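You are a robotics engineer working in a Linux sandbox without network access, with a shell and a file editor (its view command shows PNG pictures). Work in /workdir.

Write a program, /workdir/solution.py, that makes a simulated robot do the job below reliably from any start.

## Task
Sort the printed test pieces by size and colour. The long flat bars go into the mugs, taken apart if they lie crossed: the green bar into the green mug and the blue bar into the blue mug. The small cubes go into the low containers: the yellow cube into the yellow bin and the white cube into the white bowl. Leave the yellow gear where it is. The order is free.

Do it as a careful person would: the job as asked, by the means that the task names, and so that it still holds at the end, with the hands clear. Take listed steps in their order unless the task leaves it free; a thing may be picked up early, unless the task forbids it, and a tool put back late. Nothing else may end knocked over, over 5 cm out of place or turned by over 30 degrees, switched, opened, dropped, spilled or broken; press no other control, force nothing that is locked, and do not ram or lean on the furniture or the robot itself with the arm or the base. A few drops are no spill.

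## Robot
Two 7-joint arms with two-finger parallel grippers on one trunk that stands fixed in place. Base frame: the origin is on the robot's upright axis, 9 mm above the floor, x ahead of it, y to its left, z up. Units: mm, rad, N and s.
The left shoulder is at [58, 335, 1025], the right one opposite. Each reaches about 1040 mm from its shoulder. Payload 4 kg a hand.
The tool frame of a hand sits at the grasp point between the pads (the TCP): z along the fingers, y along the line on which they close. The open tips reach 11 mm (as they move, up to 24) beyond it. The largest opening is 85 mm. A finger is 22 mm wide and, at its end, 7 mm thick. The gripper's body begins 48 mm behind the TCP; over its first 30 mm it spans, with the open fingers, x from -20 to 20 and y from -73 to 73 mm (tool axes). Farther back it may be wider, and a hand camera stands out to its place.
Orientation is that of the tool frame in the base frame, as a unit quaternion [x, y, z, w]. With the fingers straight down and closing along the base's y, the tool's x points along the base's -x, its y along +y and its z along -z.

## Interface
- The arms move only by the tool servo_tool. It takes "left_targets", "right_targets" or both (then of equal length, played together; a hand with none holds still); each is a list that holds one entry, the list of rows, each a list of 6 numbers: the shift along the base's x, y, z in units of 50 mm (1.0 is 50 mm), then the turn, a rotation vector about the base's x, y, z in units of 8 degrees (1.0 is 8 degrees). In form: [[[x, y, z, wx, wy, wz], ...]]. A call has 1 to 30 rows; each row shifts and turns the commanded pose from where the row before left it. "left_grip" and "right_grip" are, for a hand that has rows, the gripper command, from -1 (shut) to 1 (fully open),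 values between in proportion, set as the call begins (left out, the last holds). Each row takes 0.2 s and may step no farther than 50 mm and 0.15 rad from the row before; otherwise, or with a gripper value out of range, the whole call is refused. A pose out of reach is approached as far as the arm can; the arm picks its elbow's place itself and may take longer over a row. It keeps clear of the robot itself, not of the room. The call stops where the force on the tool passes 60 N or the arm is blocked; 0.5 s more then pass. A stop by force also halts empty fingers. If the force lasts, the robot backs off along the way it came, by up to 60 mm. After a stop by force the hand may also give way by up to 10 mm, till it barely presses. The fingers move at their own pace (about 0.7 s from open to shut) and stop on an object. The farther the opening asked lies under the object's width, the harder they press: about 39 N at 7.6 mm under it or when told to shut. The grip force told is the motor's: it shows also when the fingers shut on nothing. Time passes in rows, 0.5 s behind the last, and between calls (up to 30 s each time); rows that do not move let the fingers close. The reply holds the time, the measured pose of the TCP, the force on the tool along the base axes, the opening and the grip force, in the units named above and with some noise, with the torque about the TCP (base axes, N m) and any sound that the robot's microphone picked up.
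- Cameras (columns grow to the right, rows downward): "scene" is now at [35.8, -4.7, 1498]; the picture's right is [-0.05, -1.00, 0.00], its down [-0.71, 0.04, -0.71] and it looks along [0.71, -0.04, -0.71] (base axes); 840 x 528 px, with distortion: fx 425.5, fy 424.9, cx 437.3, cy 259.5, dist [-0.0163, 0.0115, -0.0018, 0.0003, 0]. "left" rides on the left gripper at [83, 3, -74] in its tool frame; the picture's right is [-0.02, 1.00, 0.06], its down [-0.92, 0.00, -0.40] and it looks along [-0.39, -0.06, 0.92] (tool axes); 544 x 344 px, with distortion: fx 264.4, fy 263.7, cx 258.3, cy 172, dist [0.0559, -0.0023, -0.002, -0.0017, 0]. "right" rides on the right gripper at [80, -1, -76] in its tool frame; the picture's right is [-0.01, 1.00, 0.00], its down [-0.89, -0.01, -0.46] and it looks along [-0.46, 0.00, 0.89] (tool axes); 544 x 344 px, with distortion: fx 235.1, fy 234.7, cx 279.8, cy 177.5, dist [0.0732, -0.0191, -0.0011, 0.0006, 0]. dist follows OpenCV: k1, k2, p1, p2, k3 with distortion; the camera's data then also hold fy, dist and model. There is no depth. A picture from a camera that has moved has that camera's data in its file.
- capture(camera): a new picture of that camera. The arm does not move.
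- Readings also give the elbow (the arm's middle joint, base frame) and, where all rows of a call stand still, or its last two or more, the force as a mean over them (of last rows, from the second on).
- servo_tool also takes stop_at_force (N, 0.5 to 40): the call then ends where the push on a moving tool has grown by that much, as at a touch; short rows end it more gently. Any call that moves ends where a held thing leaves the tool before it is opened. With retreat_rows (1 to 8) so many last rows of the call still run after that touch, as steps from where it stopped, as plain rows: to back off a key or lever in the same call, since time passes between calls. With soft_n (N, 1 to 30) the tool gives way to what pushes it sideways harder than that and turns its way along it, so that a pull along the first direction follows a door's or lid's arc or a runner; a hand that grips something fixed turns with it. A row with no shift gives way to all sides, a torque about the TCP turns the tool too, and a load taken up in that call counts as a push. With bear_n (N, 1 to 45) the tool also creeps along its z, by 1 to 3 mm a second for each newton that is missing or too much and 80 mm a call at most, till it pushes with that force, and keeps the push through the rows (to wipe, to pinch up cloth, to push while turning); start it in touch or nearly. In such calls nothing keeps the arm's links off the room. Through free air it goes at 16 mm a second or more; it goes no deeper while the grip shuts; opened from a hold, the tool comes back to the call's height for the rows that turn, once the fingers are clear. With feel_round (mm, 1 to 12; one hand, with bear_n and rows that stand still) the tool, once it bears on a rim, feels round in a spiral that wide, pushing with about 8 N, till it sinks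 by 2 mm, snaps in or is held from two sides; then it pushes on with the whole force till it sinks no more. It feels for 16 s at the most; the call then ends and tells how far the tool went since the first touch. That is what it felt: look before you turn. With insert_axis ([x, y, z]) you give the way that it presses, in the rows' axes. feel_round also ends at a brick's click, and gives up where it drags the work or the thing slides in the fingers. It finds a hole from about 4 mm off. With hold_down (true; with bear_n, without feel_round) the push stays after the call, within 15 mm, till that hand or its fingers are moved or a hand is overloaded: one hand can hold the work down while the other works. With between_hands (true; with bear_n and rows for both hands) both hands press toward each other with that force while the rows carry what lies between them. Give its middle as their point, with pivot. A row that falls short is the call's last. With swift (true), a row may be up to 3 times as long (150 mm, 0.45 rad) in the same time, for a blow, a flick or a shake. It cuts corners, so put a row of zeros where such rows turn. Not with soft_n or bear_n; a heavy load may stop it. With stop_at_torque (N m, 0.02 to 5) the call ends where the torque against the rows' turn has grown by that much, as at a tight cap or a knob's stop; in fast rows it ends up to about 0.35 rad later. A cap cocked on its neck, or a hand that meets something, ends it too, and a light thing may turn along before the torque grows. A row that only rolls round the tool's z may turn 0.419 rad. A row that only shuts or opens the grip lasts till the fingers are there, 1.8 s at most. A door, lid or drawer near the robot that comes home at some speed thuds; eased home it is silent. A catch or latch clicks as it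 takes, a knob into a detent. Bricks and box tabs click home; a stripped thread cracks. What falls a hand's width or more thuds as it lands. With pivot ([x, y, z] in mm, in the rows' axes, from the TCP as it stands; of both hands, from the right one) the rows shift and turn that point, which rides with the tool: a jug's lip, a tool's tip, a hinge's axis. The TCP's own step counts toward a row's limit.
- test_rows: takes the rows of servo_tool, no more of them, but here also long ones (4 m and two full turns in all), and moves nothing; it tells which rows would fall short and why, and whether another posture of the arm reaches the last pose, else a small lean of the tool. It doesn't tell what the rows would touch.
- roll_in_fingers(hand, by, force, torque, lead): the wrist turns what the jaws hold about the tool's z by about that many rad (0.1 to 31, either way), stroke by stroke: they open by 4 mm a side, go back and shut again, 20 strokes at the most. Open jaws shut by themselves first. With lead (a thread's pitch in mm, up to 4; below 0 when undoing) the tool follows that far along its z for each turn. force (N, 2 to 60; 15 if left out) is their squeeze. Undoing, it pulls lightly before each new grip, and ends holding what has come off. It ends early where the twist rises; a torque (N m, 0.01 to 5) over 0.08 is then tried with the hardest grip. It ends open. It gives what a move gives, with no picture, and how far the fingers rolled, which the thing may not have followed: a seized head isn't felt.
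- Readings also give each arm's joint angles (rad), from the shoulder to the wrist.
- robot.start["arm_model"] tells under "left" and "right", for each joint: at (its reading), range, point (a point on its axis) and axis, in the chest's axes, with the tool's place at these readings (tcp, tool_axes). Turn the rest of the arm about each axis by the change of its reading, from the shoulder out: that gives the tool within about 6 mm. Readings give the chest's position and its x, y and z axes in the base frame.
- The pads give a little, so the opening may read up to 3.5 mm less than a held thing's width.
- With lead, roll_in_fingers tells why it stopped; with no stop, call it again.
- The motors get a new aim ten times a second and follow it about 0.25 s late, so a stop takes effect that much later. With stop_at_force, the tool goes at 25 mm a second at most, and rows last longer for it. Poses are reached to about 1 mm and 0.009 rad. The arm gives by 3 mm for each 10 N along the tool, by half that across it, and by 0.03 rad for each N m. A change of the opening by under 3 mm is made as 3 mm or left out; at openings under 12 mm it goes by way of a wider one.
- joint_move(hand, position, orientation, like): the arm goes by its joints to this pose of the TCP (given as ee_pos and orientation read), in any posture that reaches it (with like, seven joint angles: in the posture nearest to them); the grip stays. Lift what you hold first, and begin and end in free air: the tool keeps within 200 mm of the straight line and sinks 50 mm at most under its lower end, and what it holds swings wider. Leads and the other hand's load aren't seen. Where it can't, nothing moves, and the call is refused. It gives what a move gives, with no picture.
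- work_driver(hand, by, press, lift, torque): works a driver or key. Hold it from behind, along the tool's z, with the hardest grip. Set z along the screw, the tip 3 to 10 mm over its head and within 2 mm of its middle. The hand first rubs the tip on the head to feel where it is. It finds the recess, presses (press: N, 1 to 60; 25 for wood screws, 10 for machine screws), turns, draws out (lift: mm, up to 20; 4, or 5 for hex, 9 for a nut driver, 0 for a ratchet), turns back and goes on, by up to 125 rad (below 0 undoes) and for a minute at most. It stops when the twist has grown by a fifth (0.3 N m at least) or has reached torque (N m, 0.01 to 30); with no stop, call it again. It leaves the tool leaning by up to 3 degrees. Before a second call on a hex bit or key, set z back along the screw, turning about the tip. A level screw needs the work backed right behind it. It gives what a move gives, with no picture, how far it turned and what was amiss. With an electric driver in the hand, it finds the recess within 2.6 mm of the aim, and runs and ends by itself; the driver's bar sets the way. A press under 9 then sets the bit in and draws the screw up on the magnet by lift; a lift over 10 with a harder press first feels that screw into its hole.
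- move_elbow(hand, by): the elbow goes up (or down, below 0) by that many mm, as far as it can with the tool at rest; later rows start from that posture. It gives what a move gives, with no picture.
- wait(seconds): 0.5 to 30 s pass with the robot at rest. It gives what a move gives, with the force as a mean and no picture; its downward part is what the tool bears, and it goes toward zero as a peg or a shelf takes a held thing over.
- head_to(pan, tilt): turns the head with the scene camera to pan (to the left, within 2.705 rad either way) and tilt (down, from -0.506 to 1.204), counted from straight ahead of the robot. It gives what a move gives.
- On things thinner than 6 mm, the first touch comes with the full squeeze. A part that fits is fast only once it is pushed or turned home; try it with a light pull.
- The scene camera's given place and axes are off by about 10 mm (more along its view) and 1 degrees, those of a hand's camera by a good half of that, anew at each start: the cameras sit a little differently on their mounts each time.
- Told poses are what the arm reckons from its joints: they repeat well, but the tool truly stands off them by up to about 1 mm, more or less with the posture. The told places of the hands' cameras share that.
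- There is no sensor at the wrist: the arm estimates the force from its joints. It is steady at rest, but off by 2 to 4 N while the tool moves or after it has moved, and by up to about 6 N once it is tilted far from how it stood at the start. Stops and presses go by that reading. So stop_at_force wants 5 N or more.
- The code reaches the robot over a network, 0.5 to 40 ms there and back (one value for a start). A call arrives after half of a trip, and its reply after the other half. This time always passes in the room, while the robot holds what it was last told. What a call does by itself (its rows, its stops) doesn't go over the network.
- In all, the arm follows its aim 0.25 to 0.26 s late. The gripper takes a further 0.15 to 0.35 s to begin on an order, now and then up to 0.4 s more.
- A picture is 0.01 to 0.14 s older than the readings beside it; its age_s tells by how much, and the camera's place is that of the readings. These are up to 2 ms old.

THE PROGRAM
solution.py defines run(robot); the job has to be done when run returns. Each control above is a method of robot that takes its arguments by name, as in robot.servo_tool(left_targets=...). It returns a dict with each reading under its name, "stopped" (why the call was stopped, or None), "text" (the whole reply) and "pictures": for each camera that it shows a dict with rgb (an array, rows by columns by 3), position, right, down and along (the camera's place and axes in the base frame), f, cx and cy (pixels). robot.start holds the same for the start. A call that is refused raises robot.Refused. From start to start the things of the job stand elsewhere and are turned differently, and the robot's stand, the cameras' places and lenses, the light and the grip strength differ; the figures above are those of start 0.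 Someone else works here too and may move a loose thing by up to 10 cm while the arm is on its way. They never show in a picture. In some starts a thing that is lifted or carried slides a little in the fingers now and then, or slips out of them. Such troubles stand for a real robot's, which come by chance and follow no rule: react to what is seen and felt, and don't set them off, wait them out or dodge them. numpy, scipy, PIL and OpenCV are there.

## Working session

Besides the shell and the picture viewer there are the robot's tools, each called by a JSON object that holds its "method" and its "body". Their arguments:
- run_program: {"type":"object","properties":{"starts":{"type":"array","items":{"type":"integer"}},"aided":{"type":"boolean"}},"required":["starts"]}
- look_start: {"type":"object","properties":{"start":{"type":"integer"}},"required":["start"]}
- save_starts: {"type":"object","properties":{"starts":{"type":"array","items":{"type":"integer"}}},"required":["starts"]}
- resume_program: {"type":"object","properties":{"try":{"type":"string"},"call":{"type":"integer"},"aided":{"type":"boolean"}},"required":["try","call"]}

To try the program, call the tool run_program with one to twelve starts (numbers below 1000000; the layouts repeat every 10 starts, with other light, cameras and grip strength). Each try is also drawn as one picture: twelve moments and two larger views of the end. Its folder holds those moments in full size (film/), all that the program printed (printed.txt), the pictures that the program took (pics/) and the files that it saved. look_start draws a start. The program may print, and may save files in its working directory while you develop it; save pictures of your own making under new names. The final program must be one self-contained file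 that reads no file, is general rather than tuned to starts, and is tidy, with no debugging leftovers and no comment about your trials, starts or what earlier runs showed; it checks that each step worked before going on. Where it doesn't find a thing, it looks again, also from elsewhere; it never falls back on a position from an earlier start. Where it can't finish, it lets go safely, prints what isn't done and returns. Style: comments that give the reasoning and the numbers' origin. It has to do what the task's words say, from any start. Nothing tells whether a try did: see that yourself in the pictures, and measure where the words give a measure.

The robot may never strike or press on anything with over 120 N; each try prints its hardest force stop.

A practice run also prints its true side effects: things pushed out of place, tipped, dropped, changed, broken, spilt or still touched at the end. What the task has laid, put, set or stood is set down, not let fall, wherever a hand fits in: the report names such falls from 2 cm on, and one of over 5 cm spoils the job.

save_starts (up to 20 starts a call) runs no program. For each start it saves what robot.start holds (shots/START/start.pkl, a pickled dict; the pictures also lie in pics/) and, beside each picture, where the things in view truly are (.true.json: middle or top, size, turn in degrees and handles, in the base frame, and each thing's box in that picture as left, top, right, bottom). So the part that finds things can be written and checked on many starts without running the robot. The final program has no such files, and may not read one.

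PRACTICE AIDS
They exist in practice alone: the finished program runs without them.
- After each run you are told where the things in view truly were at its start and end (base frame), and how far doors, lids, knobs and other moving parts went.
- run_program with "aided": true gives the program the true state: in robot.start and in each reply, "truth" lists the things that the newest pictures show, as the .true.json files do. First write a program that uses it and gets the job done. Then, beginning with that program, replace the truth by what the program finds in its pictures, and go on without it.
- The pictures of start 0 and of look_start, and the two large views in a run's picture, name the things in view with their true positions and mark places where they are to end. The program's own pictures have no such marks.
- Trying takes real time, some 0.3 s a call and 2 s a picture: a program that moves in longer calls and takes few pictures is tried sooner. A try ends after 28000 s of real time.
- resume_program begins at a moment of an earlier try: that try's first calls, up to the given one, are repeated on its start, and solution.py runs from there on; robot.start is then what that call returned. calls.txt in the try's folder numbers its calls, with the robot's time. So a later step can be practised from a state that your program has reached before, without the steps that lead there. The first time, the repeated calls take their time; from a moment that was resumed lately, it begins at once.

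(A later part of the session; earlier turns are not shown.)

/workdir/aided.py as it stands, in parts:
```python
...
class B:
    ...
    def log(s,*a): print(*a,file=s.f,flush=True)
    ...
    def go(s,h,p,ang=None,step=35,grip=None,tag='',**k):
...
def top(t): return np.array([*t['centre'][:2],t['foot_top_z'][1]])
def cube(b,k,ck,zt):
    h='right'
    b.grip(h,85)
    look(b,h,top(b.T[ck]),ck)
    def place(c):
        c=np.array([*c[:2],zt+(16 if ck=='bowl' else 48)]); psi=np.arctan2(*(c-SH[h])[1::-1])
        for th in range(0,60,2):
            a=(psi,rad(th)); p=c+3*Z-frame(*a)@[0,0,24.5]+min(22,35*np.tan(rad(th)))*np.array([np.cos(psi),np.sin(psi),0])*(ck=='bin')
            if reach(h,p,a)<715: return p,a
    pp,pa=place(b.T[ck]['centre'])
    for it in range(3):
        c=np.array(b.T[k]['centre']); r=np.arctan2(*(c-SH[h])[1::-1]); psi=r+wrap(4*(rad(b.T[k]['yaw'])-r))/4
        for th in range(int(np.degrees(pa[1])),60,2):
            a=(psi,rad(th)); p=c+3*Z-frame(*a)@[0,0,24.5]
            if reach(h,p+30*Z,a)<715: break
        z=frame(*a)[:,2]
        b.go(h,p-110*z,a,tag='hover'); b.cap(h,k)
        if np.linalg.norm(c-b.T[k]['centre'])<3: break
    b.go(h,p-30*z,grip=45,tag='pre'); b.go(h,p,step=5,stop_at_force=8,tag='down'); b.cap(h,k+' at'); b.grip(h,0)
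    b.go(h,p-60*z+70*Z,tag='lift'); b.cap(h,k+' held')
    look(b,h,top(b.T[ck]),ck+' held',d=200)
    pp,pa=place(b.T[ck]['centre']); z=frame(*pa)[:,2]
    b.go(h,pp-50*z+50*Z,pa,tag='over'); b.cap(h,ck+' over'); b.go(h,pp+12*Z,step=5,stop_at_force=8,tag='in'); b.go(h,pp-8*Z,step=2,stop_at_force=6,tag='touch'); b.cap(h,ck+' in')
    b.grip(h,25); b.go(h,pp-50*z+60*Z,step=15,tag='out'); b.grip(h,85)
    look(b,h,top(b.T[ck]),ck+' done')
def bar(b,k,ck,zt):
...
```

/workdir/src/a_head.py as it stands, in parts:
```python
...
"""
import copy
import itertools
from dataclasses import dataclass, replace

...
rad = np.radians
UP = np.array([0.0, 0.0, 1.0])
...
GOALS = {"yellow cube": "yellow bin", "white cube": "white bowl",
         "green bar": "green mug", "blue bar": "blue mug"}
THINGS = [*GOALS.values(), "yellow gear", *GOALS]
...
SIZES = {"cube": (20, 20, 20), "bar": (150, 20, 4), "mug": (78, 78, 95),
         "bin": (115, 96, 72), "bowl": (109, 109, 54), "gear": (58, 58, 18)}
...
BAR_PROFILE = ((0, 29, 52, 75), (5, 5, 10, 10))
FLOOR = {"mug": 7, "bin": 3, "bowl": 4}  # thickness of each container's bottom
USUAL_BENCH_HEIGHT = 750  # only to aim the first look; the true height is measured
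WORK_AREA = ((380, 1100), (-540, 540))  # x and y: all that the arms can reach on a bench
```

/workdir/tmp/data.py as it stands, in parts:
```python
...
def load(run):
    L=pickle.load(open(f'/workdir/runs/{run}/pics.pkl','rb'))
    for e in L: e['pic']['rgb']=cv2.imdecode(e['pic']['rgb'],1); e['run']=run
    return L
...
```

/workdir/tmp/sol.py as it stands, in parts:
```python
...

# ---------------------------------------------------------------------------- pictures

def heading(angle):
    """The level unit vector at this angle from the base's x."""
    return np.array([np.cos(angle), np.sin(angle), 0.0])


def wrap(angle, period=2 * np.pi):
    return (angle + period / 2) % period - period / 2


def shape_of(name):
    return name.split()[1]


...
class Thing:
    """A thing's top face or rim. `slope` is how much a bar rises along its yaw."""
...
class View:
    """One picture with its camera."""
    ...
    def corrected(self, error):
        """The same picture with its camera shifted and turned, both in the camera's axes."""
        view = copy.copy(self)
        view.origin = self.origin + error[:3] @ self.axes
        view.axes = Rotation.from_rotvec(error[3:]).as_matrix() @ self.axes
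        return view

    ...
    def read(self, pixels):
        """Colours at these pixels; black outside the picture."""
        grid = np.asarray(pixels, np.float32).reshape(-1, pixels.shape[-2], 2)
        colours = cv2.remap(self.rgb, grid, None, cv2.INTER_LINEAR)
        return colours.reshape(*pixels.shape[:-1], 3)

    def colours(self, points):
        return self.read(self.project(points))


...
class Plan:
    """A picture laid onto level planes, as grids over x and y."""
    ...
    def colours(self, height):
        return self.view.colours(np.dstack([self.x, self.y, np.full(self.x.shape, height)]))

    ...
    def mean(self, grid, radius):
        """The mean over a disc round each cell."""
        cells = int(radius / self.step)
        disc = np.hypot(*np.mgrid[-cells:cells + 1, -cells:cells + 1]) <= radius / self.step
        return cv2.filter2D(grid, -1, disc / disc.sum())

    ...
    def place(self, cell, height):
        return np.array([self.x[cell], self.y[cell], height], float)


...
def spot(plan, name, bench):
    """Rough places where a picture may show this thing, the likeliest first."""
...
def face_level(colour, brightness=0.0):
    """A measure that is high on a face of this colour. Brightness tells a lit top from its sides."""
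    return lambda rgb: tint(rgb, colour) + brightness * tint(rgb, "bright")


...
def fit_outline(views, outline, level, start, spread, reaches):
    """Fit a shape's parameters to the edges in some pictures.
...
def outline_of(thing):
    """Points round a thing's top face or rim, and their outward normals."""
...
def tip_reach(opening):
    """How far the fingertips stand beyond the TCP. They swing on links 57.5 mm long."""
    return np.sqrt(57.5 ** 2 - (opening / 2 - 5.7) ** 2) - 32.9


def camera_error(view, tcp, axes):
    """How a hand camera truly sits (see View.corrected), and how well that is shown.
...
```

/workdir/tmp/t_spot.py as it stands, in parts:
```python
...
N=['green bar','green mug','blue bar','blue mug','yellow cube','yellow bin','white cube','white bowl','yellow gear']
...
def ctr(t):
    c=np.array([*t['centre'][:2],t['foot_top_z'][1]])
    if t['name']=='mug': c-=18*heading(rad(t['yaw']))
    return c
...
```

```bash
cd /workdir; cat > src/d_arm.py <<'EOF'
# ---------------------------------------------------------------------------- the arms

SHOULDERS = {"left": np.array([58.0, 335.0, 1025.0]), "right": np.array([58.0, -335.0, 1025.0])}
WRIST_TO_TCP = 309
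WRIST_REACH = 724  # upper arm 421 plus forearm 314, less what keeps the elbow a little bent
OPEN = 85
TRAVEL_HEIGHT = 150  # of the fingertips over the bench; a bar in a mug stands 131 mm high


class Setback(Exception):
    """A step did not work; the piece has to be tried again."""


@dataclass
class Pose:
    """A pose of the hand whose fingers close along a level line.

    `yaw` is the heading of the camera's side of the hand; `tilt` swings the fingers from
    straight down toward that heading.
    """
    tcp: np.ndarray
    yaw: float
    tilt: float

    @classmethod
    def putting(cls, point, place, yaw, tilt):
        """The pose that has this point of the tool frame at this place."""
        return cls(place - cls(place, yaw, tilt).axes @ point, yaw, tilt)

    @property
    def axes(self):
        ahead, cos, sin = heading(self.yaw), np.cos(self.tilt), np.sin(self.tilt)
        return np.array([cos * ahead + sin * UP, heading(self.yaw - np.pi / 2), sin * ahead - cos * UP]).T

    def to_base(self, points):
        return self.tcp + np.asarray(points) @ self.axes.T

    def to_tool(self, points):
        return (points - self.tcp) @ self.axes

    def shifted(self, shift):
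        return replace(self, tcp=self.tcp + shift)

    def at_height(self, height):
        return self.shifted((height - self.tcp[2]) * UP)


class Arm:
    def __init__(self, robot, side):
        self.robot, self.side, self.shoulder = robot, side, SHOULDERS[side]
        self.outward = np.sign(self.shoulder[1])
        self.reply = robot.start
        self.camera_error, self.camera_score = np.zeros(6), 0.0
        # The last joint's stop lies where the camera points at the elbow, which stands
        # outward; so the first turn is made by way of the inner side.
        self.pose = Pose(self.shoulder, -self.outward * rad(60), 0.0)
        self.take_measured_pose()
        if side in robot.start["pictures"]:
            self.view(robot.start["pictures"][side])

    @property
    def opening(self):
        return self.reply[f"{self.side}_gripper_width"]

    def measured(self):
        return (np.array(self.reply[f"{self.side}_ee_pos"], float),
                Rotation.from_quat(self.reply[f"{self.side}_orientation"]).as_matrix())

    def take_measured_pose(self):
        tcp, axes = self.aim = self.measured()
        yaw = np.arctan2(axes[0, 1], -axes[1, 1])
        self.pose = Pose(tcp, self.pose.yaw + wrap(yaw - self.pose.yaw), np.arctan2(axes[2, 0], -axes[2, 2]))

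    def view(self, picture=None):
        """A picture of the hand camera, corrected by the best sight of the open pads so far."""
        view = View(picture or self.robot.capture(camera=self.side)["pictures"][self.side])
        if self.camera_score < 0.93 and self.opening > OPEN - 1:
            error, score = camera_error(view, *self.measured())
            if score > max(self.camera_score, 0.55):
                self.camera_error, self.camera_score = error, score
        return view

    def bearing(self, place):
        return np.arctan2(place[1] - self.shoulder[1], place[0] - self.shoulder[0])

    def wrist(self, pose):
        return pose.to_base((0, 0, -WRIST_TO_TCP)) - self.shoulder

    def reaches(self, pose):
        return 300 < np.linalg.norm(self.wrist(pose)) <= WRIST_REACH

    def drawn_in(self, pose):
        """The pose, drawn level toward the shoulder as far as the reach demands."""
        wrist = self.wrist(pose)
        level = wrist * (1, 1, 0)
        allowed = np.sqrt(max(WRIST_REACH ** 2 - wrist[2] ** 2, 0))
        return pose.shifted(level * min(allowed / np.linalg.norm(level) - 1, 0))

    def rows_through(self, goals, step, point):
        """Rows that lead a point of the tool frame on straight lines through some poses."""
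        rows = []
        for goal in goals:
            start, end = (np.array([*p.to_base(point), p.yaw, p.tilt]) for p in (self.pose, goal))
            way = max(np.linalg.norm((end - start)[:3]), np.linalg.norm(goal.tcp - self.pose.tcp))
            # A row may turn by 0.15 rad; 0.11 leaves room to take out a lean of the hand.
            count = int(np.ceil(max(way / step, np.linalg.norm((end - start)[3:]) / 0.11, 1)))
            for state in np.linspace(start, end, count + 1)[1:]:
                self.pose = self.drawn_in(Pose.putting(point, state[:3], *state[3:]))
                shift = self.pose.tcp - self.aim[0]
                turn = Rotation.from_matrix(self.pose.axes @ self.aim[1].T).as_rotvec()
                parts = int(np.ceil(max(np.linalg.norm(shift) / 49, np.linalg.norm(turn) / 0.145, 1)))
                rows += [(np.r_[shift / 50, turn / rad(8)] / parts).tolist()] * parts
                self.aim = self.pose.tcp, self.pose.axes
        return rows

    def move(self, *goals, step=35, point=np.zeros(3), **options):
        """Go through some poses; returns why the arm stopped early, or None."""
        rows = self.rows_through(goals, step, point)
        for first in range(0, len(rows), 30):
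            self.reply = self.robot.servo_tool(**{f"{self.side}_targets": [rows[first:first + 30]]}, **options)
            if self.reply["stopped"]:
                break
        # A fast move ends some mm behind its aim and settles there; a slow one is at rest.
        behind = np.linalg.norm(self.measured()[0] - self.aim[0])
        stopped = self.reply["stopped"] or ("the arm fell short" if behind > 15 else None)
        if stopped or "stop_at_force" in options:
            self.take_measured_pose()
        return stopped

    def travel(self, *goals, **options):
        """Move through free air, where any stop is a setback."""
        stopped = self.move(*goals, **options)
        if stopped:
            raise Setback(stopped)

    def approach(self, goal, **options):
        """Move near things, at the 25 mm/s that a force guard allows. True if nothing was met."""
        return not self.move(goal, step=5, stop_at_force=8, **options)

    def touch(self, goal):
        """Creep at 10 mm/s, so that a late stop adds only some 8 N. True if something was met."""
        return bool(self.move(goal, step=2, stop_at_force=5.5))

    def grip(self, opening):
        self.reply = self.robot.servo_tool(**{f"{self.side}_targets": [[[0.0] * 6]],
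                                              f"{self.side}_grip": float(2 * opening / OPEN - 1)})

    def rise(self, height):
        """Go straight up until the TCP is at least this high."""
        if self.pose.tcp[2] < height - 5:
            self.move(self.pose.at_height(height), step=20)

    def park(self):
        """Wait at the robot's side, out of the scene camera's view and the other arm's way."""
        rest = Pose(self.shoulder + (270, 115 * self.outward, 55), -self.outward * rad(30), 0.0)
        if np.linalg.norm(self.pose.tcp - rest.tcp) > 20 and self.move(rest):
            # The rows ran into a joint's end: unwind by the joints, to an elbow-up posture.
            self.reply = self.robot.joint_move(
                hand=self.side, position=rest.tcp.tolist(), like=[-0.4, 0, 0, 1.8, 0, 1.4, 0.9],
                orientation=Rotation.from_matrix(rest.axes).as_quat().tolist())
            self.pose = rest
            self.take_measured_pose()


EOF
cat > src/e_plan.py <<'EOF'
# ---------------------------------------------------------------------------- planning

class Scene:
    """What the scene camera shows: rough places of the things, and where the bench is clear."""

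    def __init__(self, view, bench):
        self.plan = plan = Plan(view, WORK_AREA, 3)
        self.offset = np.zeros(3)  # from this camera's places to those that a hand measures
        self.sightings = {name: spot(plan, name, bench) for name in THINGS}
        landmarks = [found[0] for name, found in self.sightings.items() if found and shape_of(name) != "cube"]
        clear = self.bare_bench(bench, landmarks)
        for thing in landmarks:
            clear |= np.hypot(plan.x - thing.top[0], plan.y - thing.top[1]) < thing.length / 2 + 25
        # Bridge the small things and the streaks of light, 50 mm across at most.
        near = ndimage.distance_transform_edt(~clear) * plan.step < 25
        clear = ndimage.binary_fill_holes(ndimage.distance_transform_edt(near) * plan.step >= 25)
        self.front = np.percentile(plan.x[clear], 1) if clear.any() else WORK_AREA[0][0]
        self.beyond = (ndimage.distance_transform_edt(~clear) - ndimage.distance_transform_edt(clear)) * plan.step
        # Labels and the insides of mugs look like cubes, but do not lie on the clear bench.
        for name in GOALS:
            self.sightings[name].sort(key=lambda thing: -thing.score / (1 + max(self.off_bench(thing.top), 0) / 8))
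        self.things = {name: found[0] for name, found in self.sightings.items() if found}

    def bare_bench(self, bench, landmarks):
        """The area among the landmarks that no sharp edge crosses. Shadows have soft edges."""
        plan = self.plan
        light = np.log(plan.colours(bench) + 10)
        detail = cv2.GaussianBlur(light - cv2.GaussianBlur(light, (0, 0), 2), (0, 0), 0.7)
        edges = np.abs(detail).mean(-1) > 0.018  # just over the wood's grain
        marks, _ = ndimage.label(edges, np.ones((3, 3)))
        edges &= np.bincount(marks.ravel())[marks] > 25  # specks are no edges
        # Keeping 15 mm off the edges shuts the small gaps in them.
        areas, _ = ndimage.label(ndimage.distance_transform_edt(~edges) * plan.step > 15)
        flat = [thing.top for thing in landmarks if thing.shape in ("bar", "gear", "bowl")]
        middle = np.median(flat, 0) if flat else (plan.x.mean(), 0)
        close = np.hypot(plan.x - middle[0], plan.y - middle[1]) < 150
        chosen = 1 + np.argmax(np.bincount(areas[close], minlength=2)[1:])
        return ndimage.distance_transform_edt(areas != chosen) * plan.step <= 21

    def off_bench(self, points):
        """How far points lie outside the clear bench, seen from above (below 0 inside)."""
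        corner = (self.plan.x[0, 0], self.plan.y[0, 0])
        cells = np.rint(((points - self.offset)[..., :2] - corner) / self.plan.step).astype(int)
        cells = np.clip(cells, 0, np.array(self.beyond.shape) - 1)
        return self.beyond[cells[..., 0], cells[..., 1]]

    def align(self, thing, limit):
        """Take a measured thing in, and shift the rough places as far as its own was off."""
        rough = self.things.get(thing.name, thing)
        shift = (thing.top - rough.top) * (1, 1, 0)
        if not rough.measured and np.linalg.norm(shift) < limit:
            self.offset = self.offset + shift
            for found in itertools.chain(*self.sightings.values()):
                found.top = found.top + shift
        self.things[thing.name] = thing


def outside(thing, points):
    """How far points lie outside a thing's footprint (below 0 inside)."""
    offsets = points - thing.top
    if thing.shape in ("mug", "bowl", "gear"):
        return np.linalg.norm(offsets[..., :2], axis=-1) - thing.length / 2
    if thing.shape != "bar" and not thing.measured:  # its turn is not known
        return np.linalg.norm(offsets[..., :2], axis=-1) - np.hypot(thing.length, thing.width) / 2
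    along, across = (np.abs(offsets @ heading(thing.yaw + turn)) for turn in (0, np.pi / 2))
    half_width = np.interp(along, *BAR_PROFILE) if thing.shape == "bar" else thing.width / 2
    return np.maximum(along - thing.length / 2 * np.cos(thing.slope), across - half_width)


def above(thing, points):
    offsets = points - thing.top
    return offsets[..., 2] - np.tan(thing.slope) * (offsets @ heading(thing.yaw))


@functools.cache
def hand_points(opening):
    """Points on the hand, in the tool frame, as measured on side views of it."""
    tip, gap = tip_reach(opening), opening / 2
    parts = [  # z from, to; x from, to; inner y; outer y from, to
        (tip, tip - 7, -11, 11, gap, gap + 7, gap + 7),  # pad
        (tip - 7, tip - 36, -11, 11, gap, gap + 13, gap + 13),  # finger
        (tip - 36, tip - 47, -13.5, 13.5, gap, gap + 14, gap + 31),  # knuckle
        (tip - 47, tip - 70, -13.5, 13.5, 0, gap + 31, gap / 2 + 49),  # outer link
        (tip - 70, tip - 93, -13.5, 13.5, 0, gap / 2 + 49, 67),
        (tip - 55, -95, -20, 20, 0, gap + 14, 42),  # palm
        (-95, -320, -42, 42, 0, 38, 46),  # body and wrist
        (-80, -125, -55, -30, 0, 17, 17),  # plug box
        (-74, -120, 58, 105, 0, 22, 22),  # camera
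        (-125, -180, 38, 80, 0, 47, 47)]  # the wrist's own camera housing
    return np.array([(x, side * y, z0 + share * (z1 - z0))
                     for z0, z1, x0, x1, inner, y0, y1 in parts for share in np.linspace(0, 1, 6)
                     for x in np.linspace(x0, x1, 3) for y in (inner, y0 + share * (y1 - y0))
                     for side in (1, -1)])


def crowding(scene, bench, pose, opening, ignore):
    """What it costs that the hand comes near other things; infinite if it would hit one."""
    points = pose.to_base(hand_points(opening))
    # What stands beyond the clear bench is unknown, and taken to be of travelling height.
    low = points[(points[:, 2] < bench + TRAVEL_HEIGHT) & (points[:, 0] > scene.front + 80)]
    cost = 0.4 * np.clip(scene.off_bench(low) + 10, 0, 80).max(initial=0)
    for thing in scene.things.values():
        if thing.name in ignore:
            continue
        beside, over = outside(thing, points), above(thing, points)
        if thing.shape in ("bin", "bowl") and outside(thing, pose.tcp) < 0:
            wall = 2 - 0.4 * over * (thing.shape == "bowl")  # a bowl narrows downward
            beside = np.maximum(beside, -beside - wall)
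        gap = np.maximum(beside, over).min()
        if gap < (1 if thing.measured else -8):
            return np.inf
        cost += max(15 - gap, 0) ** 2 / 10
        if thing.shape == "mug":  # its handle stands out 38 mm, to a side that is not known
            cost += 0.5 * max(5 - np.maximum(beside - 38, over + 8).min(), 0)
    return cost


@dataclass
class Hold:
    """How a piece sits in the hand: its foot (a bar's free end, a cube's middle) in the tool
    frame, and the tilt of the hand at which it lies level."""
    foot: np.ndarray
    level_tilt: float


GRASP_OPENING = 38  # 9 mm to spare on either side of a piece


def grasp_choices(arm, piece, bench, depth):
    """Grasps of a piece, as (cost, pose, hold). A cube is taken `depth` below its top."""
    tip = np.array([0, 0, tip_reach(piece.width)])
    bearing = arm.bearing(piece.top)
    if piece.shape == "cube":  # closing a little askew only turns the cube into line
        turns = itertools.product((0, 90, 180, 270), (0, -15, 15, -28, 28), range(-48, 49, 4))
    else:  # leaning over the bar by more than 22 degrees, the hand could not stand it up
        turns = itertools.product((0, 180), (0, -8, 8), range(-44, 23, 2))
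    for side, askew, lean in turns:
        yaw = bearing + wrap(piece.yaw + rad(side + askew) - bearing)
        if piece.shape == "cube":
            foot = piece.top - 10 * UP
            pose = Pose.putting(tip - (depth - 10) * UP, foot, yaw, rad(lean))
            lowest = piece.top[2] - 18
        else:
            # By the tab under the camera, so that the rest hangs down when the hand tilts up.
            sign = np.cos(rad(side))
            along, middle = sign * piece.axes[0], piece.top - 2 * piece.axes[2]
            foot = middle - along * piece.length / 2
            pose = Pose.putting(tip - 7 * UP, middle + along * (piece.length / 2 - 12),
                                yaw, sign * piece.slope + rad(lean))
            lowest = bench
        # Draw back along the fingers till their lower corner is off the bench.
        sunk = lowest - (pose.to_base(tip)[2] - 11 * abs(np.sin(pose.tilt)))
        pose = pose.shifted(-pose.axes[:, 2] * max(sunk, 0) / max(np.cos(pose.tilt), 0.3))
        cost = 0.4 * abs(lean) + abs(askew) + 0.15 * max(np.degrees(abs(yaw - bearing)) - 90, 0)
        if arm.reaches(pose.shifted(15 * UP)):
            yield cost, pose, Hold(pose.to_tool(foot), rad(lean))


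def cheapest(choices, scene, bench, opening, ignore):
    """The (cost, pose, ...) that is cheapest with its crowding added, or None."""
    best = (np.inf,)
    for cost, pose, *rest in sorted(choices, key=lambda choice: choice[0]):
        if cost >= best[0]:
            break
        cost += crowding(scene, bench, pose, opening, ignore)
        if cost < best[0]:
            best = (cost, pose, *rest)
    return best if len(best) > 1 else None


def mug_choices(arm, mug, bench, hold):
    """Poses that stand a bar on a mug's floor, leaning away from the hand, as (cost, pose).

    Let go, it leans on the rim at 36 degrees; at 25 it is nearly there and still has 10 mm
    to spare at foot and rim.
    """
    floor = bench + FLOOR["mug"]
    for turn, lean in itertools.product(range(-45, 46, 15), range(5, 31, 5)):
        yaw, tilt = arm.bearing(mug.top) + rad(turn), hold.level_tilt + rad(90 - lean)
        back = (mug.top[2] - floor) / 2 * np.tan(rad(lean))
        pose = Pose.putting(hold.foot, np.r_[mug.top[:2], floor] - back * heading(yaw), yaw, tilt)
        if tilt < rad(85) and arm.reaches(mug_entry(pose, mug, hold)):
            yield 0.1 * abs(turn) + 0.5 * abs(lean - 25), pose


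def mug_entry(pose, mug, hold):
    """The same pose with the bar's foot just over the opening, a little short of its middle."""
    return pose.shifted(mug.top + 12 * UP - 8 * heading(pose.yaw) - pose.to_base(hold.foot))


RELEASE_OPENING = 25  # any wider, and the knuckles could wedge in the bin


def tray_choices(arm, tray, bench, hold):
    """Poses that bring a cube down in a bin or bowl as far as the hand fits, as (cost, pose).

    The knuckles are about as wide as the bin, and a far bin is only reached with a tilted
    hand. The cost is mainly the height in mm at which the cube has to be let go.
    """
    corners = np.array(list(itertools.product((-10, 10), repeat=3))) @ Pose(UP, 0, hold.level_tilt).axes
    points = np.vstack([corners, hand_points(RELEASE_OPENING) - hold.foot])
    shifts = [(0, 0)] if tray.shape == "bowl" else list(itertools.product(range(-8, 33, 4), range(-12, 13, 4)))
    margin = 12 if tray.shape == "bowl" else 5  # the wall, and the error of its place
    floor = np.r_[tray.top[:2], bench + FLOOR[tray.shape]]
    for turn, tilt in itertools.product(range(-90, 91, 6), range(0, 57, 2)):
        turned = Pose(np.zeros(3), arm.bearing(tray.top) + rad(turn), rad(tilt))
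        body = turned.to_base(points)
        places = floor - body[:8, 2].min() * UP + shifts @ np.array([heading(turned.yaw), turned.axes[:, 1]])
        placed = places[:, None] + body[body[:, 2] < tray.top[2] - bench]
        lifts = np.where(outside(tray, placed) > -margin, 3 - above(tray, placed), 0).max(1, initial=0)
        costs = lifts + 0.05 * np.abs(shifts).sum(1) + 0.02 * abs(turn) + 0.1 * abs(tilt - np.degrees(hold.level_tilt))
        tcps = places + lifts[:, None] * UP - turned.to_base(hold.foot)
        costs[np.linalg.norm(tcps + 30 * UP + arm.wrist(turned), axis=1) > WRIST_REACH] = np.inf
        if costs.min() < 45:  # a fall of 50 mm would spoil the job
            yield costs.min(), turned.shifted(tcps[costs.argmin()])


def detour(scene, start, end, goal):
    """A place to carry a piece by, so that it would fall on the bench and in no other container."""
    across = np.cross(UP, end - start) / (np.linalg.norm(end - start) + 1e-9)
    others = [thing for thing in scene.things.values() if thing.shape in FLOOR and thing.name != goal]

    def cost(via):
        way = np.vstack([np.linspace(start, via, 12), np.linspace(via, end, 12)])
        risk = np.clip(scene.off_bench(way) + 30, 0, None) + sum(np.clip(30 - outside(t, way), 0, None) for t in others)
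        return np.linalg.norm(np.diff(way, axis=0), axis=1) @ (1 + risk[1:] / 5)

    return min((start + share * (end - start) + aside * across
                for aside in range(-160, 161, 20) for share in (0.5, 0.2, 0.8)), key=cost)


EOF
cat >> src/c_fit.py <<'EOF'
def bar_slide(view, bar, grasp, pose):
    """How a held bar has slid between the pads: a shift in the tool frame, a turn about its y.

    The camera sees the nearer half of the bar between the fingers; the farther the free end
    has sunk, the narrower it looks. Returns None if the bar is not made out.
    """
    points, outward = outline_of(replace(bar, width=SIZES["bar"][1]))
    points, outward = grasp.to_tool(points) - PINCH, outward @ grasp.axes

    def outline(params):
        along, deeper, turn, blur = params
        turned = Rotation.from_rotvec((0, turn, 0)).as_matrix()
        slid = PINCH + (along, 0, deeper) + (points + blur * outward) @ turned.T
        return pose.to_base(slid), outward @ (pose.axes @ turned).T

    fits = [fit_outline([view], outline, face_level(bar.name.split()[0]), (0, 0, turn, 0),
                        np.array([4, 2, 0.2, 0.3]), (10, 5, 2, 3)) for turn in rad([0, 15, 30, 50])]
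    (along, deeper, turn, _), score = max(fits, key=lambda fit: fit[1])
    return (np.array([along, 0, deeper]), turn, score)


EOF
python3 - <<'EOF'
s=open('src/a_head.py').read()
s=s.replace("import copy\n","import copy\nimport functools\n").replace("WORK_AREA = ((380, 1100)","PINCH = np.array([0.0, 0.0, 22.0])  # where the fingertips hold a bar, in the tool frame\nWORK_AREA = ((380, 1100)")
open('src/a_head.py','w').write(s)
EOF
cat src/[a-e]_*.py > tmp/sol.py; cd tmp; cat > t_held.py <<'EOF'
from t_true import *
np.set_printoptions(precision=1)
def P(e):
    tcp,ax=pose(e); return Pose(tcp,np.arctan2(ax[0,1],-ax[1,1]),np.arctan2(ax[2,0],-ax[2,2]))
for r in ['003_start0']+RUNS:
    L=load(r); D={e['tag']:e for e in L if e['cam']=='left'}
    err=max((camera_error(View(D[k]['pic']),*pose(D[k])) for k in('gmug','bmug')),key=lambda x:x[1])[0]; o=''
    for c,n in(('g','green bar'),('b','blue bar')):
        a,e=D[c+'bar at'],D[c+'mug over']; t=a['T'][c+'bar']
        s,turn,q=bar_slide(View(e['pic']).corrected(err),Thing(n,ctr(t),rad(t['yaw'])),P(a),P(e))
        o+=f" {s} turn {np.degrees(turn):.1f} true {e['T'][c+'bar']['tilt']-np.degrees(P(e).tilt-P(a).tilt):.1f} q {q:.2f} |"
    print(r[-2:],o)
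class A(Arm):
    def __init__(s,side): s.side=side; s.shoulder=SHOULDERS[side]
for r in RUNS:
    T=load(r)[0]['T']; t=T['bin']; b=Thing('yellow bin',ctr(t),rad(t['yaw']+90),0,t['size'][1],t['size'][0],measured=True); o=''
    for side in('right','left'):
      for depth in (13,9):
        t0=time.time(); c=min(tray_choices(A(side),b,t['foot_top_z'][0],Hold(np.array([0,0,24.4+10-depth]),0)),key=lambda c:c[0],default=None)
        o+=f' {side[0]}{depth}: '+('none' if c is None else f"cost {c[0]:.0f} turn {np.degrees(c[1].yaw-A(side).bearing(b.top)):.0f} tilt {np.degrees(c[1].tilt):.0f}")
    print(r[-2:],o,round(time.time()-t0,1))
EOF
python3 t_held.py
```

```text
t0  [0.8 0.  3.2] turn 0.9 true 0.0 q 0.46 | [ 4.8  0.  -0.6] turn 12.3 true 4.0 q 0.58 |
t1  [0.1 0.  0. ] turn 32.8 true 111.8 q 0.01 | [3.2 0.  0.3] turn 6.3 true 2.9 q 0.39 |
t2  [0. 0. 0.] turn 0.0 true -65.0 q 0.00 | [0. 0. 0.] turn 0.0 true -65.2 q 0.00 |
t3  [ 1.4  0.  -0. ] turn -2.9 true 0.1 q 0.41 | [ 3.2  0.  -0. ] turn 7.4 true 0.3 q 0.53 |
t4  [ 1.1  0.  -0.1] turn -8.3 true -2.5 q 0.45 | [0. 0. 0.] turn 16.3 true -64.9 q 0.03 |
t5  [ 1.4  0.  -0.4] turn -5.1 true 0.2 q 0.31 | [ 2.3  0.  -1.3] turn 4.4 true -0.0 q 0.38 |
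t6  [2.6 0.  1.4] turn 6.8 true 0.4 q 0.50 | [ 2.4  0.  -0. ] turn 5.3 true 0.4 q 0.56 |
t7  [2.3 0.  1.4] turn -0.7 true 0.0 q 0.50 | [0. 0. 0.] turn 0.0 true -65.6 q 0.00 |
t8  [2.6 0.  0.4] turn -2.0 true 0.5 q 0.49 | [1.3 0.  1.8] turn -1.9 true 0.1 q 0.57 |
t9  [ 4.3  0.  -0.1] turn 0.5 true 0.2 q 0.27 | [ 2.9  0.  -0.1] turn -4.0 true 0.3 q 0.14 |
10  [1.8 0.  1.1] turn -2.9 true -0.1 q 0.55 | [3.7 0.  0.1] turn 12.5 true 0.0 q 0.42 |
t1  r13: cost 5 turn -12 tilt 24 r9: cost 4 turn -12 tilt 22 l13: cost 17 turn 0 tilt 34 l9: cost 14 turn 0 tilt 34 0.6
t2  r13: cost 20 turn 18 tilt 32 r9: cost 17 turn 24 tilt 32 l13: none l9: cost 43 turn 0 tilt 48 0.6
t3  r13: cost 19 turn 30 tilt 32 r9: cost 17 turn 24 tilt 28 l13: cost 28 turn 0 tilt 34 l9: cost 25 turn 0 tilt 34 0.6
t4  r13: cost 10 turn 0 tilt 30 r9: cost 7 turn -12 tilt 30 l13: none l9: none 0.6
t5  r13: cost 9 turn 0 tilt 20 r9: cost 5 turn 0 tilt 20 l13: none l9: none 0.6
t6  r13: cost 0 turn 0 tilt 0 r9: cost 0 turn 0 tilt 0 l13: cost 28 turn 0 tilt 40 l9: cost 25 turn 6 tilt 40 0.6
t7  r13: cost 10 turn -48 tilt 20 r9: cost 5 turn -54 tilt 24 l13: cost 18 turn -24 tilt 36 l9: cost 15 turn -24 tilt 36 0.7
t8  r13: cost 1 turn 42 tilt 0 r9: cost 1 turn 36 tilt 0 l13: cost 33 turn -6 tilt 42 l9: cost 30 turn 0 tilt 42 0.6
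t9  r13: cost 3 turn -12 tilt 16 r9: cost 3 turn -12 tilt 16 l13: cost 40 turn 0 tilt 50 l9: cost 38 turn -6 tilt 50 0.7
10  r13: cost 9 turn -48 tilt 26 r9: cost 4 turn -42 tilt 20 l13: cost 34 turn -6 tilt 44 l9: cost 32 turn -6 tilt 44 0.7
```

```bash
cd /workdir && wc -l src/*.py && cat src/a_head.py src/b_view.py
```

```text
   40 src/a_head.py
  218 src/b_view.py
  202 src/c_fit.py
  164 src/d_arm.py
  231 src/e_plan.py
  855 total
"""Sort printed test pieces: bars into the mugs, cubes into the bin and the bowl.

The scene camera tells roughly where things are. A hand camera then measures each thing from
two places by fitting its outline, which also gives its height. Grasps and set-down poses are
chosen with a model of the hand, every move near a thing is guarded by force, and each step is
checked, so that a piece that was moved or has slipped is looked for and taken again.

Units are mm and rad; places are in the base frame unless said otherwise.
"""
import copy
import functools
import itertools
from dataclasses import dataclass, replace

import cv2
import numpy as np
from scipy import ndimage
from scipy.spatial.transform import Rotation

rad = np.radians
UP = np.array([0.0, 0.0, 1.0])

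# Cubes first: they may lie beside a bar's end, and a bar in a mug stands in the hand's way.
GOALS = {"yellow cube": "yellow bin", "white cube": "white bowl",
         "green bar": "green mug", "blue bar": "blue mug"}
THINGS = [*GOALS.values(), "yellow gear", *GOALS]

# Usual length, width and height of each shape (the mug without its handle). They seed the
# searches; the fits then measure the sizes at hand.
SIZES = {"cube": (20, 20, 20), "bar": (150, 20, 4), "mug": (78, 78, 95),
         "bin": (115, 96, 72), "bowl": (109, 109, 54), "gear": (58, 58, 18)}
# A bar is a tensile specimen: half widths (a 10 mm neck, 20 mm tabs) against the distance
# from its middle.
BAR_PROFILE = ((0, 29, 52, 75), (5, 5, 10, 10))
FLOOR = {"mug": 7, "bin": 3, "bowl": 4}  # thickness of each container's bottom
USUAL_BENCH_HEIGHT = 750  # only to aim the first look; the true height is measured
PINCH = np.array([0.0, 0.0, 22.0])  # where the fingertips hold a bar, in the tool frame
WORK_AREA = ((380, 1100), (-540, 540))  # x and y: all that the arms can reach on a bench


# ---------------------------------------------------------------------------- pictures

def heading(angle):
    """The level unit vector at this angle from the base's x."""
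    return np.array([np.cos(angle), np.sin(angle), 0.0])


def wrap(angle, period=2 * np.pi):
    return (angle + period / 2) % period - period / 2


def shape_of(name):
    return name.split()[1]


@dataclass
class Thing:
    """A thing's top face or rim. `slope` is how much a bar rises along its yaw."""
    name: str
    top: np.ndarray
    yaw: float = 0.0
    slope: float = 0.0
    length: float = 0.0
    width: float = 0.0
    score: float = 0.0
    measured: bool = False

    def __post_init__(self):
        self.shape = shape_of(self.name)
        self.length = self.length or SIZES[self.shape][0]
        self.width = self.width or SIZES[self.shape][1]

    @property
    def axes(self):
        """Rows: along the length, along the width, and the face's normal."""
        along = heading(self.yaw) * np.cos(self.slope) + UP * np.sin(self.slope)
        across = heading(self.yaw + np.pi / 2)
        return np.array([along, across, np.cross(along, across)])


class View:
    """One picture with its camera."""

    def __init__(self, picture):
        self.rgb = cv2.GaussianBlur(np.asarray(picture["rgb"], np.float32), (0, 0), 0.6)
        self.origin = np.array(picture["position"], float)
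        self.axes = np.array([picture["right"], picture["down"], picture["along"]], float)
        self.focal = np.array([picture["f"], picture.get("fy", picture["f"])])
        self.centre = np.array([picture["cx"], picture["cy"]])
        self.dist = picture.get("dist", np.zeros(5))

    def corrected(self, error):
        """The same picture with its camera shifted and turned, both in the camera's axes."""
        view = copy.copy(self)
        view.origin = self.origin + error[:3] @ self.axes
        view.axes = Rotation.from_rotvec(error[3:]).as_matrix() @ self.axes
        return view

    def project(self, points):
        local = (points - self.origin) @ self.axes.T
        depth = np.maximum(local[..., 2], 1e-3)
        x, y = local[..., 0] / depth, local[..., 1] / depth
        k1, k2, p1, p2, k3 = self.dist
        # Far outside the picture the lens polynomial would fold points back in.
        x, y = np.clip(x, -3, 3), np.clip(y, -3, 3)
        r2 = np.minimum(x * x + y * y, 2.5)
        gain = 1 + r2 * (k1 + r2 * (k2 + r2 * k3))
        bent = np.stack([x * gain + 2 * p1 * x * y + p2 * (r2 + 2 * x * x),
                         y * gain + 2 * p2 * x * y + p1 * (r2 + 2 * y * y)], -1)
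        return bent * self.focal + self.centre

    def read(self, pixels):
        """Colours at these pixels; black outside the picture."""
        grid = np.asarray(pixels, np.float32).reshape(-1, pixels.shape[-2], 2)
        colours = cv2.remap(self.rgb, grid, None, cv2.INTER_LINEAR)
        return colours.reshape(*pixels.shape[:-1], 3)

    def colours(self, points):
        return self.read(self.project(points))


def tint(rgb, colour):
    """How much of a colour each pixel has. Ratios of channels leave the brightness out."""
    red, green, blue = np.moveaxis(rgb + 6, -1, 0)  # the offset calms the grain in the dark
    if colour == "green":
        return np.clip(1 - np.maximum(red, blue) / green, -0.05, 0.45)
    if colour == "blue":
        return np.clip(1 - np.maximum(red, 0.9 * green) / blue, 0.0, 0.5)
    if colour == "yellow":
        return np.clip(1 - blue / np.minimum(red, green), 0, 1) * (red > 0.8 * green)
    brightest = np.maximum(np.maximum(red, green), blue)
    if colour == "white":
        # Wood and card are warm, so under any cast white is cooler than they, yet not blue.
        cool = blue / np.maximum(red, green)
        return np.clip(np.minimum(cool, 3.75 - 2 * cool) * np.minimum(brightest / 90, 1), 0.3, None)
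    return np.log(brightest)  # "bright"


def ring(radius, count=16):
    angles = np.arange(count) * 2 * np.pi / count
    return radius * np.stack([np.cos(angles), np.sin(angles), 0 * angles], -1)


class Plan:
    """A picture laid onto level planes, as grids over x and y."""

    def __init__(self, view, area, step):
        self.view, self.step = view, step
        self.x, self.y = np.meshgrid(*(np.arange(*span, step) for span in area), indexing="ij")

    def colours(self, height):
        return self.view.colours(np.dstack([self.x, self.y, np.full(self.x.shape, height)]))

    def tint(self, height, colour):
        return tint(self.colours(height), colour).astype(np.float32)

    def mean(self, grid, radius):
        """The mean over a disc round each cell."""
        cells = int(radius / self.step)
        disc = np.hypot(*np.mgrid[-cells:cells + 1, -cells:cells + 1]) <= radius / self.step
        return cv2.filter2D(grid, -1, disc / disc.sum())

    def at(self, grid, offset):
        """What lies this far from each cell."""
        shift = np.array([[1, 0, -offset[1] / self.step], [0, 1, -offset[0] / self.step]])
        return cv2.warpAffine(grid, shift, grid.shape[::-1], borderMode=cv2.BORDER_REPLICATE)

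    def around(self, grid, radius, rank):
        """The value of this rank (0 to 15) on a ring round each cell."""
        return np.sort([self.at(grid, offset) for offset in ring(radius)], 0)[rank]

    def peaks(self, score, least):
        """Cells of the best local maxima, 30 mm or more apart, best first."""
        crest = ndimage.maximum_filter(score, 2 * int(30 / self.step) + 1)
        cells = zip(*np.nonzero((score == crest) & (score > least)))
        return sorted(cells, key=lambda cell: -score[cell])[:8]

    def place(self, cell, height):
        return np.array([self.x[cell], self.y[cell], height], float)


def spot_patch(plan, name, height, colour, inner, outer, rank):
    """Patches that are richer in a colour all over `inner` than most of a ring at `outer`."""
    shade = plan.mean(plan.tint(height, colour), 3)
    inside = np.minimum(plan.mean(shade, inner), plan.around(shade, inner, 2))
    score = plan.mean(inside - plan.around(shade, outer, rank), 0.4 * inner)
    return [Thing(name, plan.place(cell, height), score=score[cell])
            for cell in plan.peaks(score, 0.04)]


def spot_mug(plan, name, bench, colour):
    """A mug seen from the side: a coloured foot, bare beside it, under a white opening."""
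    rim = bench + SIZES["mug"][2]
    foot = plan.mean(plan.tint(bench + 5, colour), 4)
    wall = plan.mean(foot, 34) - plan.around(foot, 50, 6)
    opening = plan.mean(plan.tint(rim, "white") - 2 * plan.tint(rim, colour), 33)
    score = np.maximum(wall, 0) * opening
    return [Thing(name, plan.place(cell, rim), score=score[cell])
            for cell in plan.peaks(score, 0.08)]


def spot_bin(plan, name, bench, colour):
    """The bin is in full colour over a wide disc, both at its foot and at its rim."""
    rim = bench + SIZES["bin"][2]
    score = plan.mean(plan.tint(bench, colour) + plan.tint(rim, colour), 58) / 2
    return [Thing(name, plan.place(cell, rim), score=score[cell])
            for cell in plan.peaks(score, 0.55)]


def spot_bar(plan, name, height, colour):
    """Straight ridges of a colour, too narrow for a mug and too long for its handle."""
    shade = plan.tint(height, colour)
    reach = int(75 / plan.step)

    def ridge(yaw):
        side = 17 * heading(yaw + np.pi / 2)
        flanks = np.maximum(plan.at(shade, side), plan.at(shade, -side))
        return np.clip(plan.mean(shade - flanks, 3), 0, None)

    def along(yaw):
        line = np.zeros((2 * reach + 1,) * 2, np.float32)
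        cells = np.rint(reach + np.outer(np.arange(-reach, reach + 1), heading(yaw)[:2]))
        line[tuple(cells.astype(int).T)] = 1
        return cv2.filter2D(ridge(yaw), -1, line / line.sum(), borderType=cv2.BORDER_CONSTANT)

    yaws = rad(np.arange(0, 180, 4))
    scores = np.array([along(yaw) for yaw in yaws])
    best, bars = scores.max(0), []
    for cell in plan.peaks(best, 0.1):
        yaw = yaws[scores[(slice(None), *cell)].argmax()]
        # Follow the ridge to its ends, over the gap that a crossing bar leaves.
        stations = np.arange(-150, 151.0)
        cells = np.array(cell)[:, None] + np.outer(heading(yaw)[:2], stations) / plan.step
        on_bar = ndimage.map_coordinates(ridge(yaw), cells, order=1) > 0.4 * best[cell]
        runs, _ = ndimage.label(ndimage.binary_closing(on_bar, np.ones(32)))
        run = stations[runs == 1 + np.argmax(np.bincount(runs, minlength=2)[1:])]
        if len(run) > 90:
            top = plan.place(cell, height) + run.mean() * heading(yaw)
            bars.append(Thing(name, top, yaw, length=len(run), score=best[cell]))
    return bars


def spot(plan, name, bench):
    """Rough places where a picture may show this thing, the likeliest first."""
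    colour, shape = name.split()
    length, width, height = SIZES[shape]
    if shape == "mug":
        return spot_mug(plan, name, bench, colour)
    if shape == "bin":
        return spot_bin(plan, name, bench, colour)
    if shape == "bar":
        return spot_bar(plan, name, bench + height, colour)
    # The ring lies just outside the thing's corners. Its rank leaves room for what else of
    # that colour may cross it: the thing's own side wall, or a white top next to the bench.
    rank = {"cube": 14, "gear": 13, "bowl": 8}[shape]
    return spot_patch(plan, name, bench + height, colour, 0.45 * width - 4, 0.55 * length + 16, rank)
```

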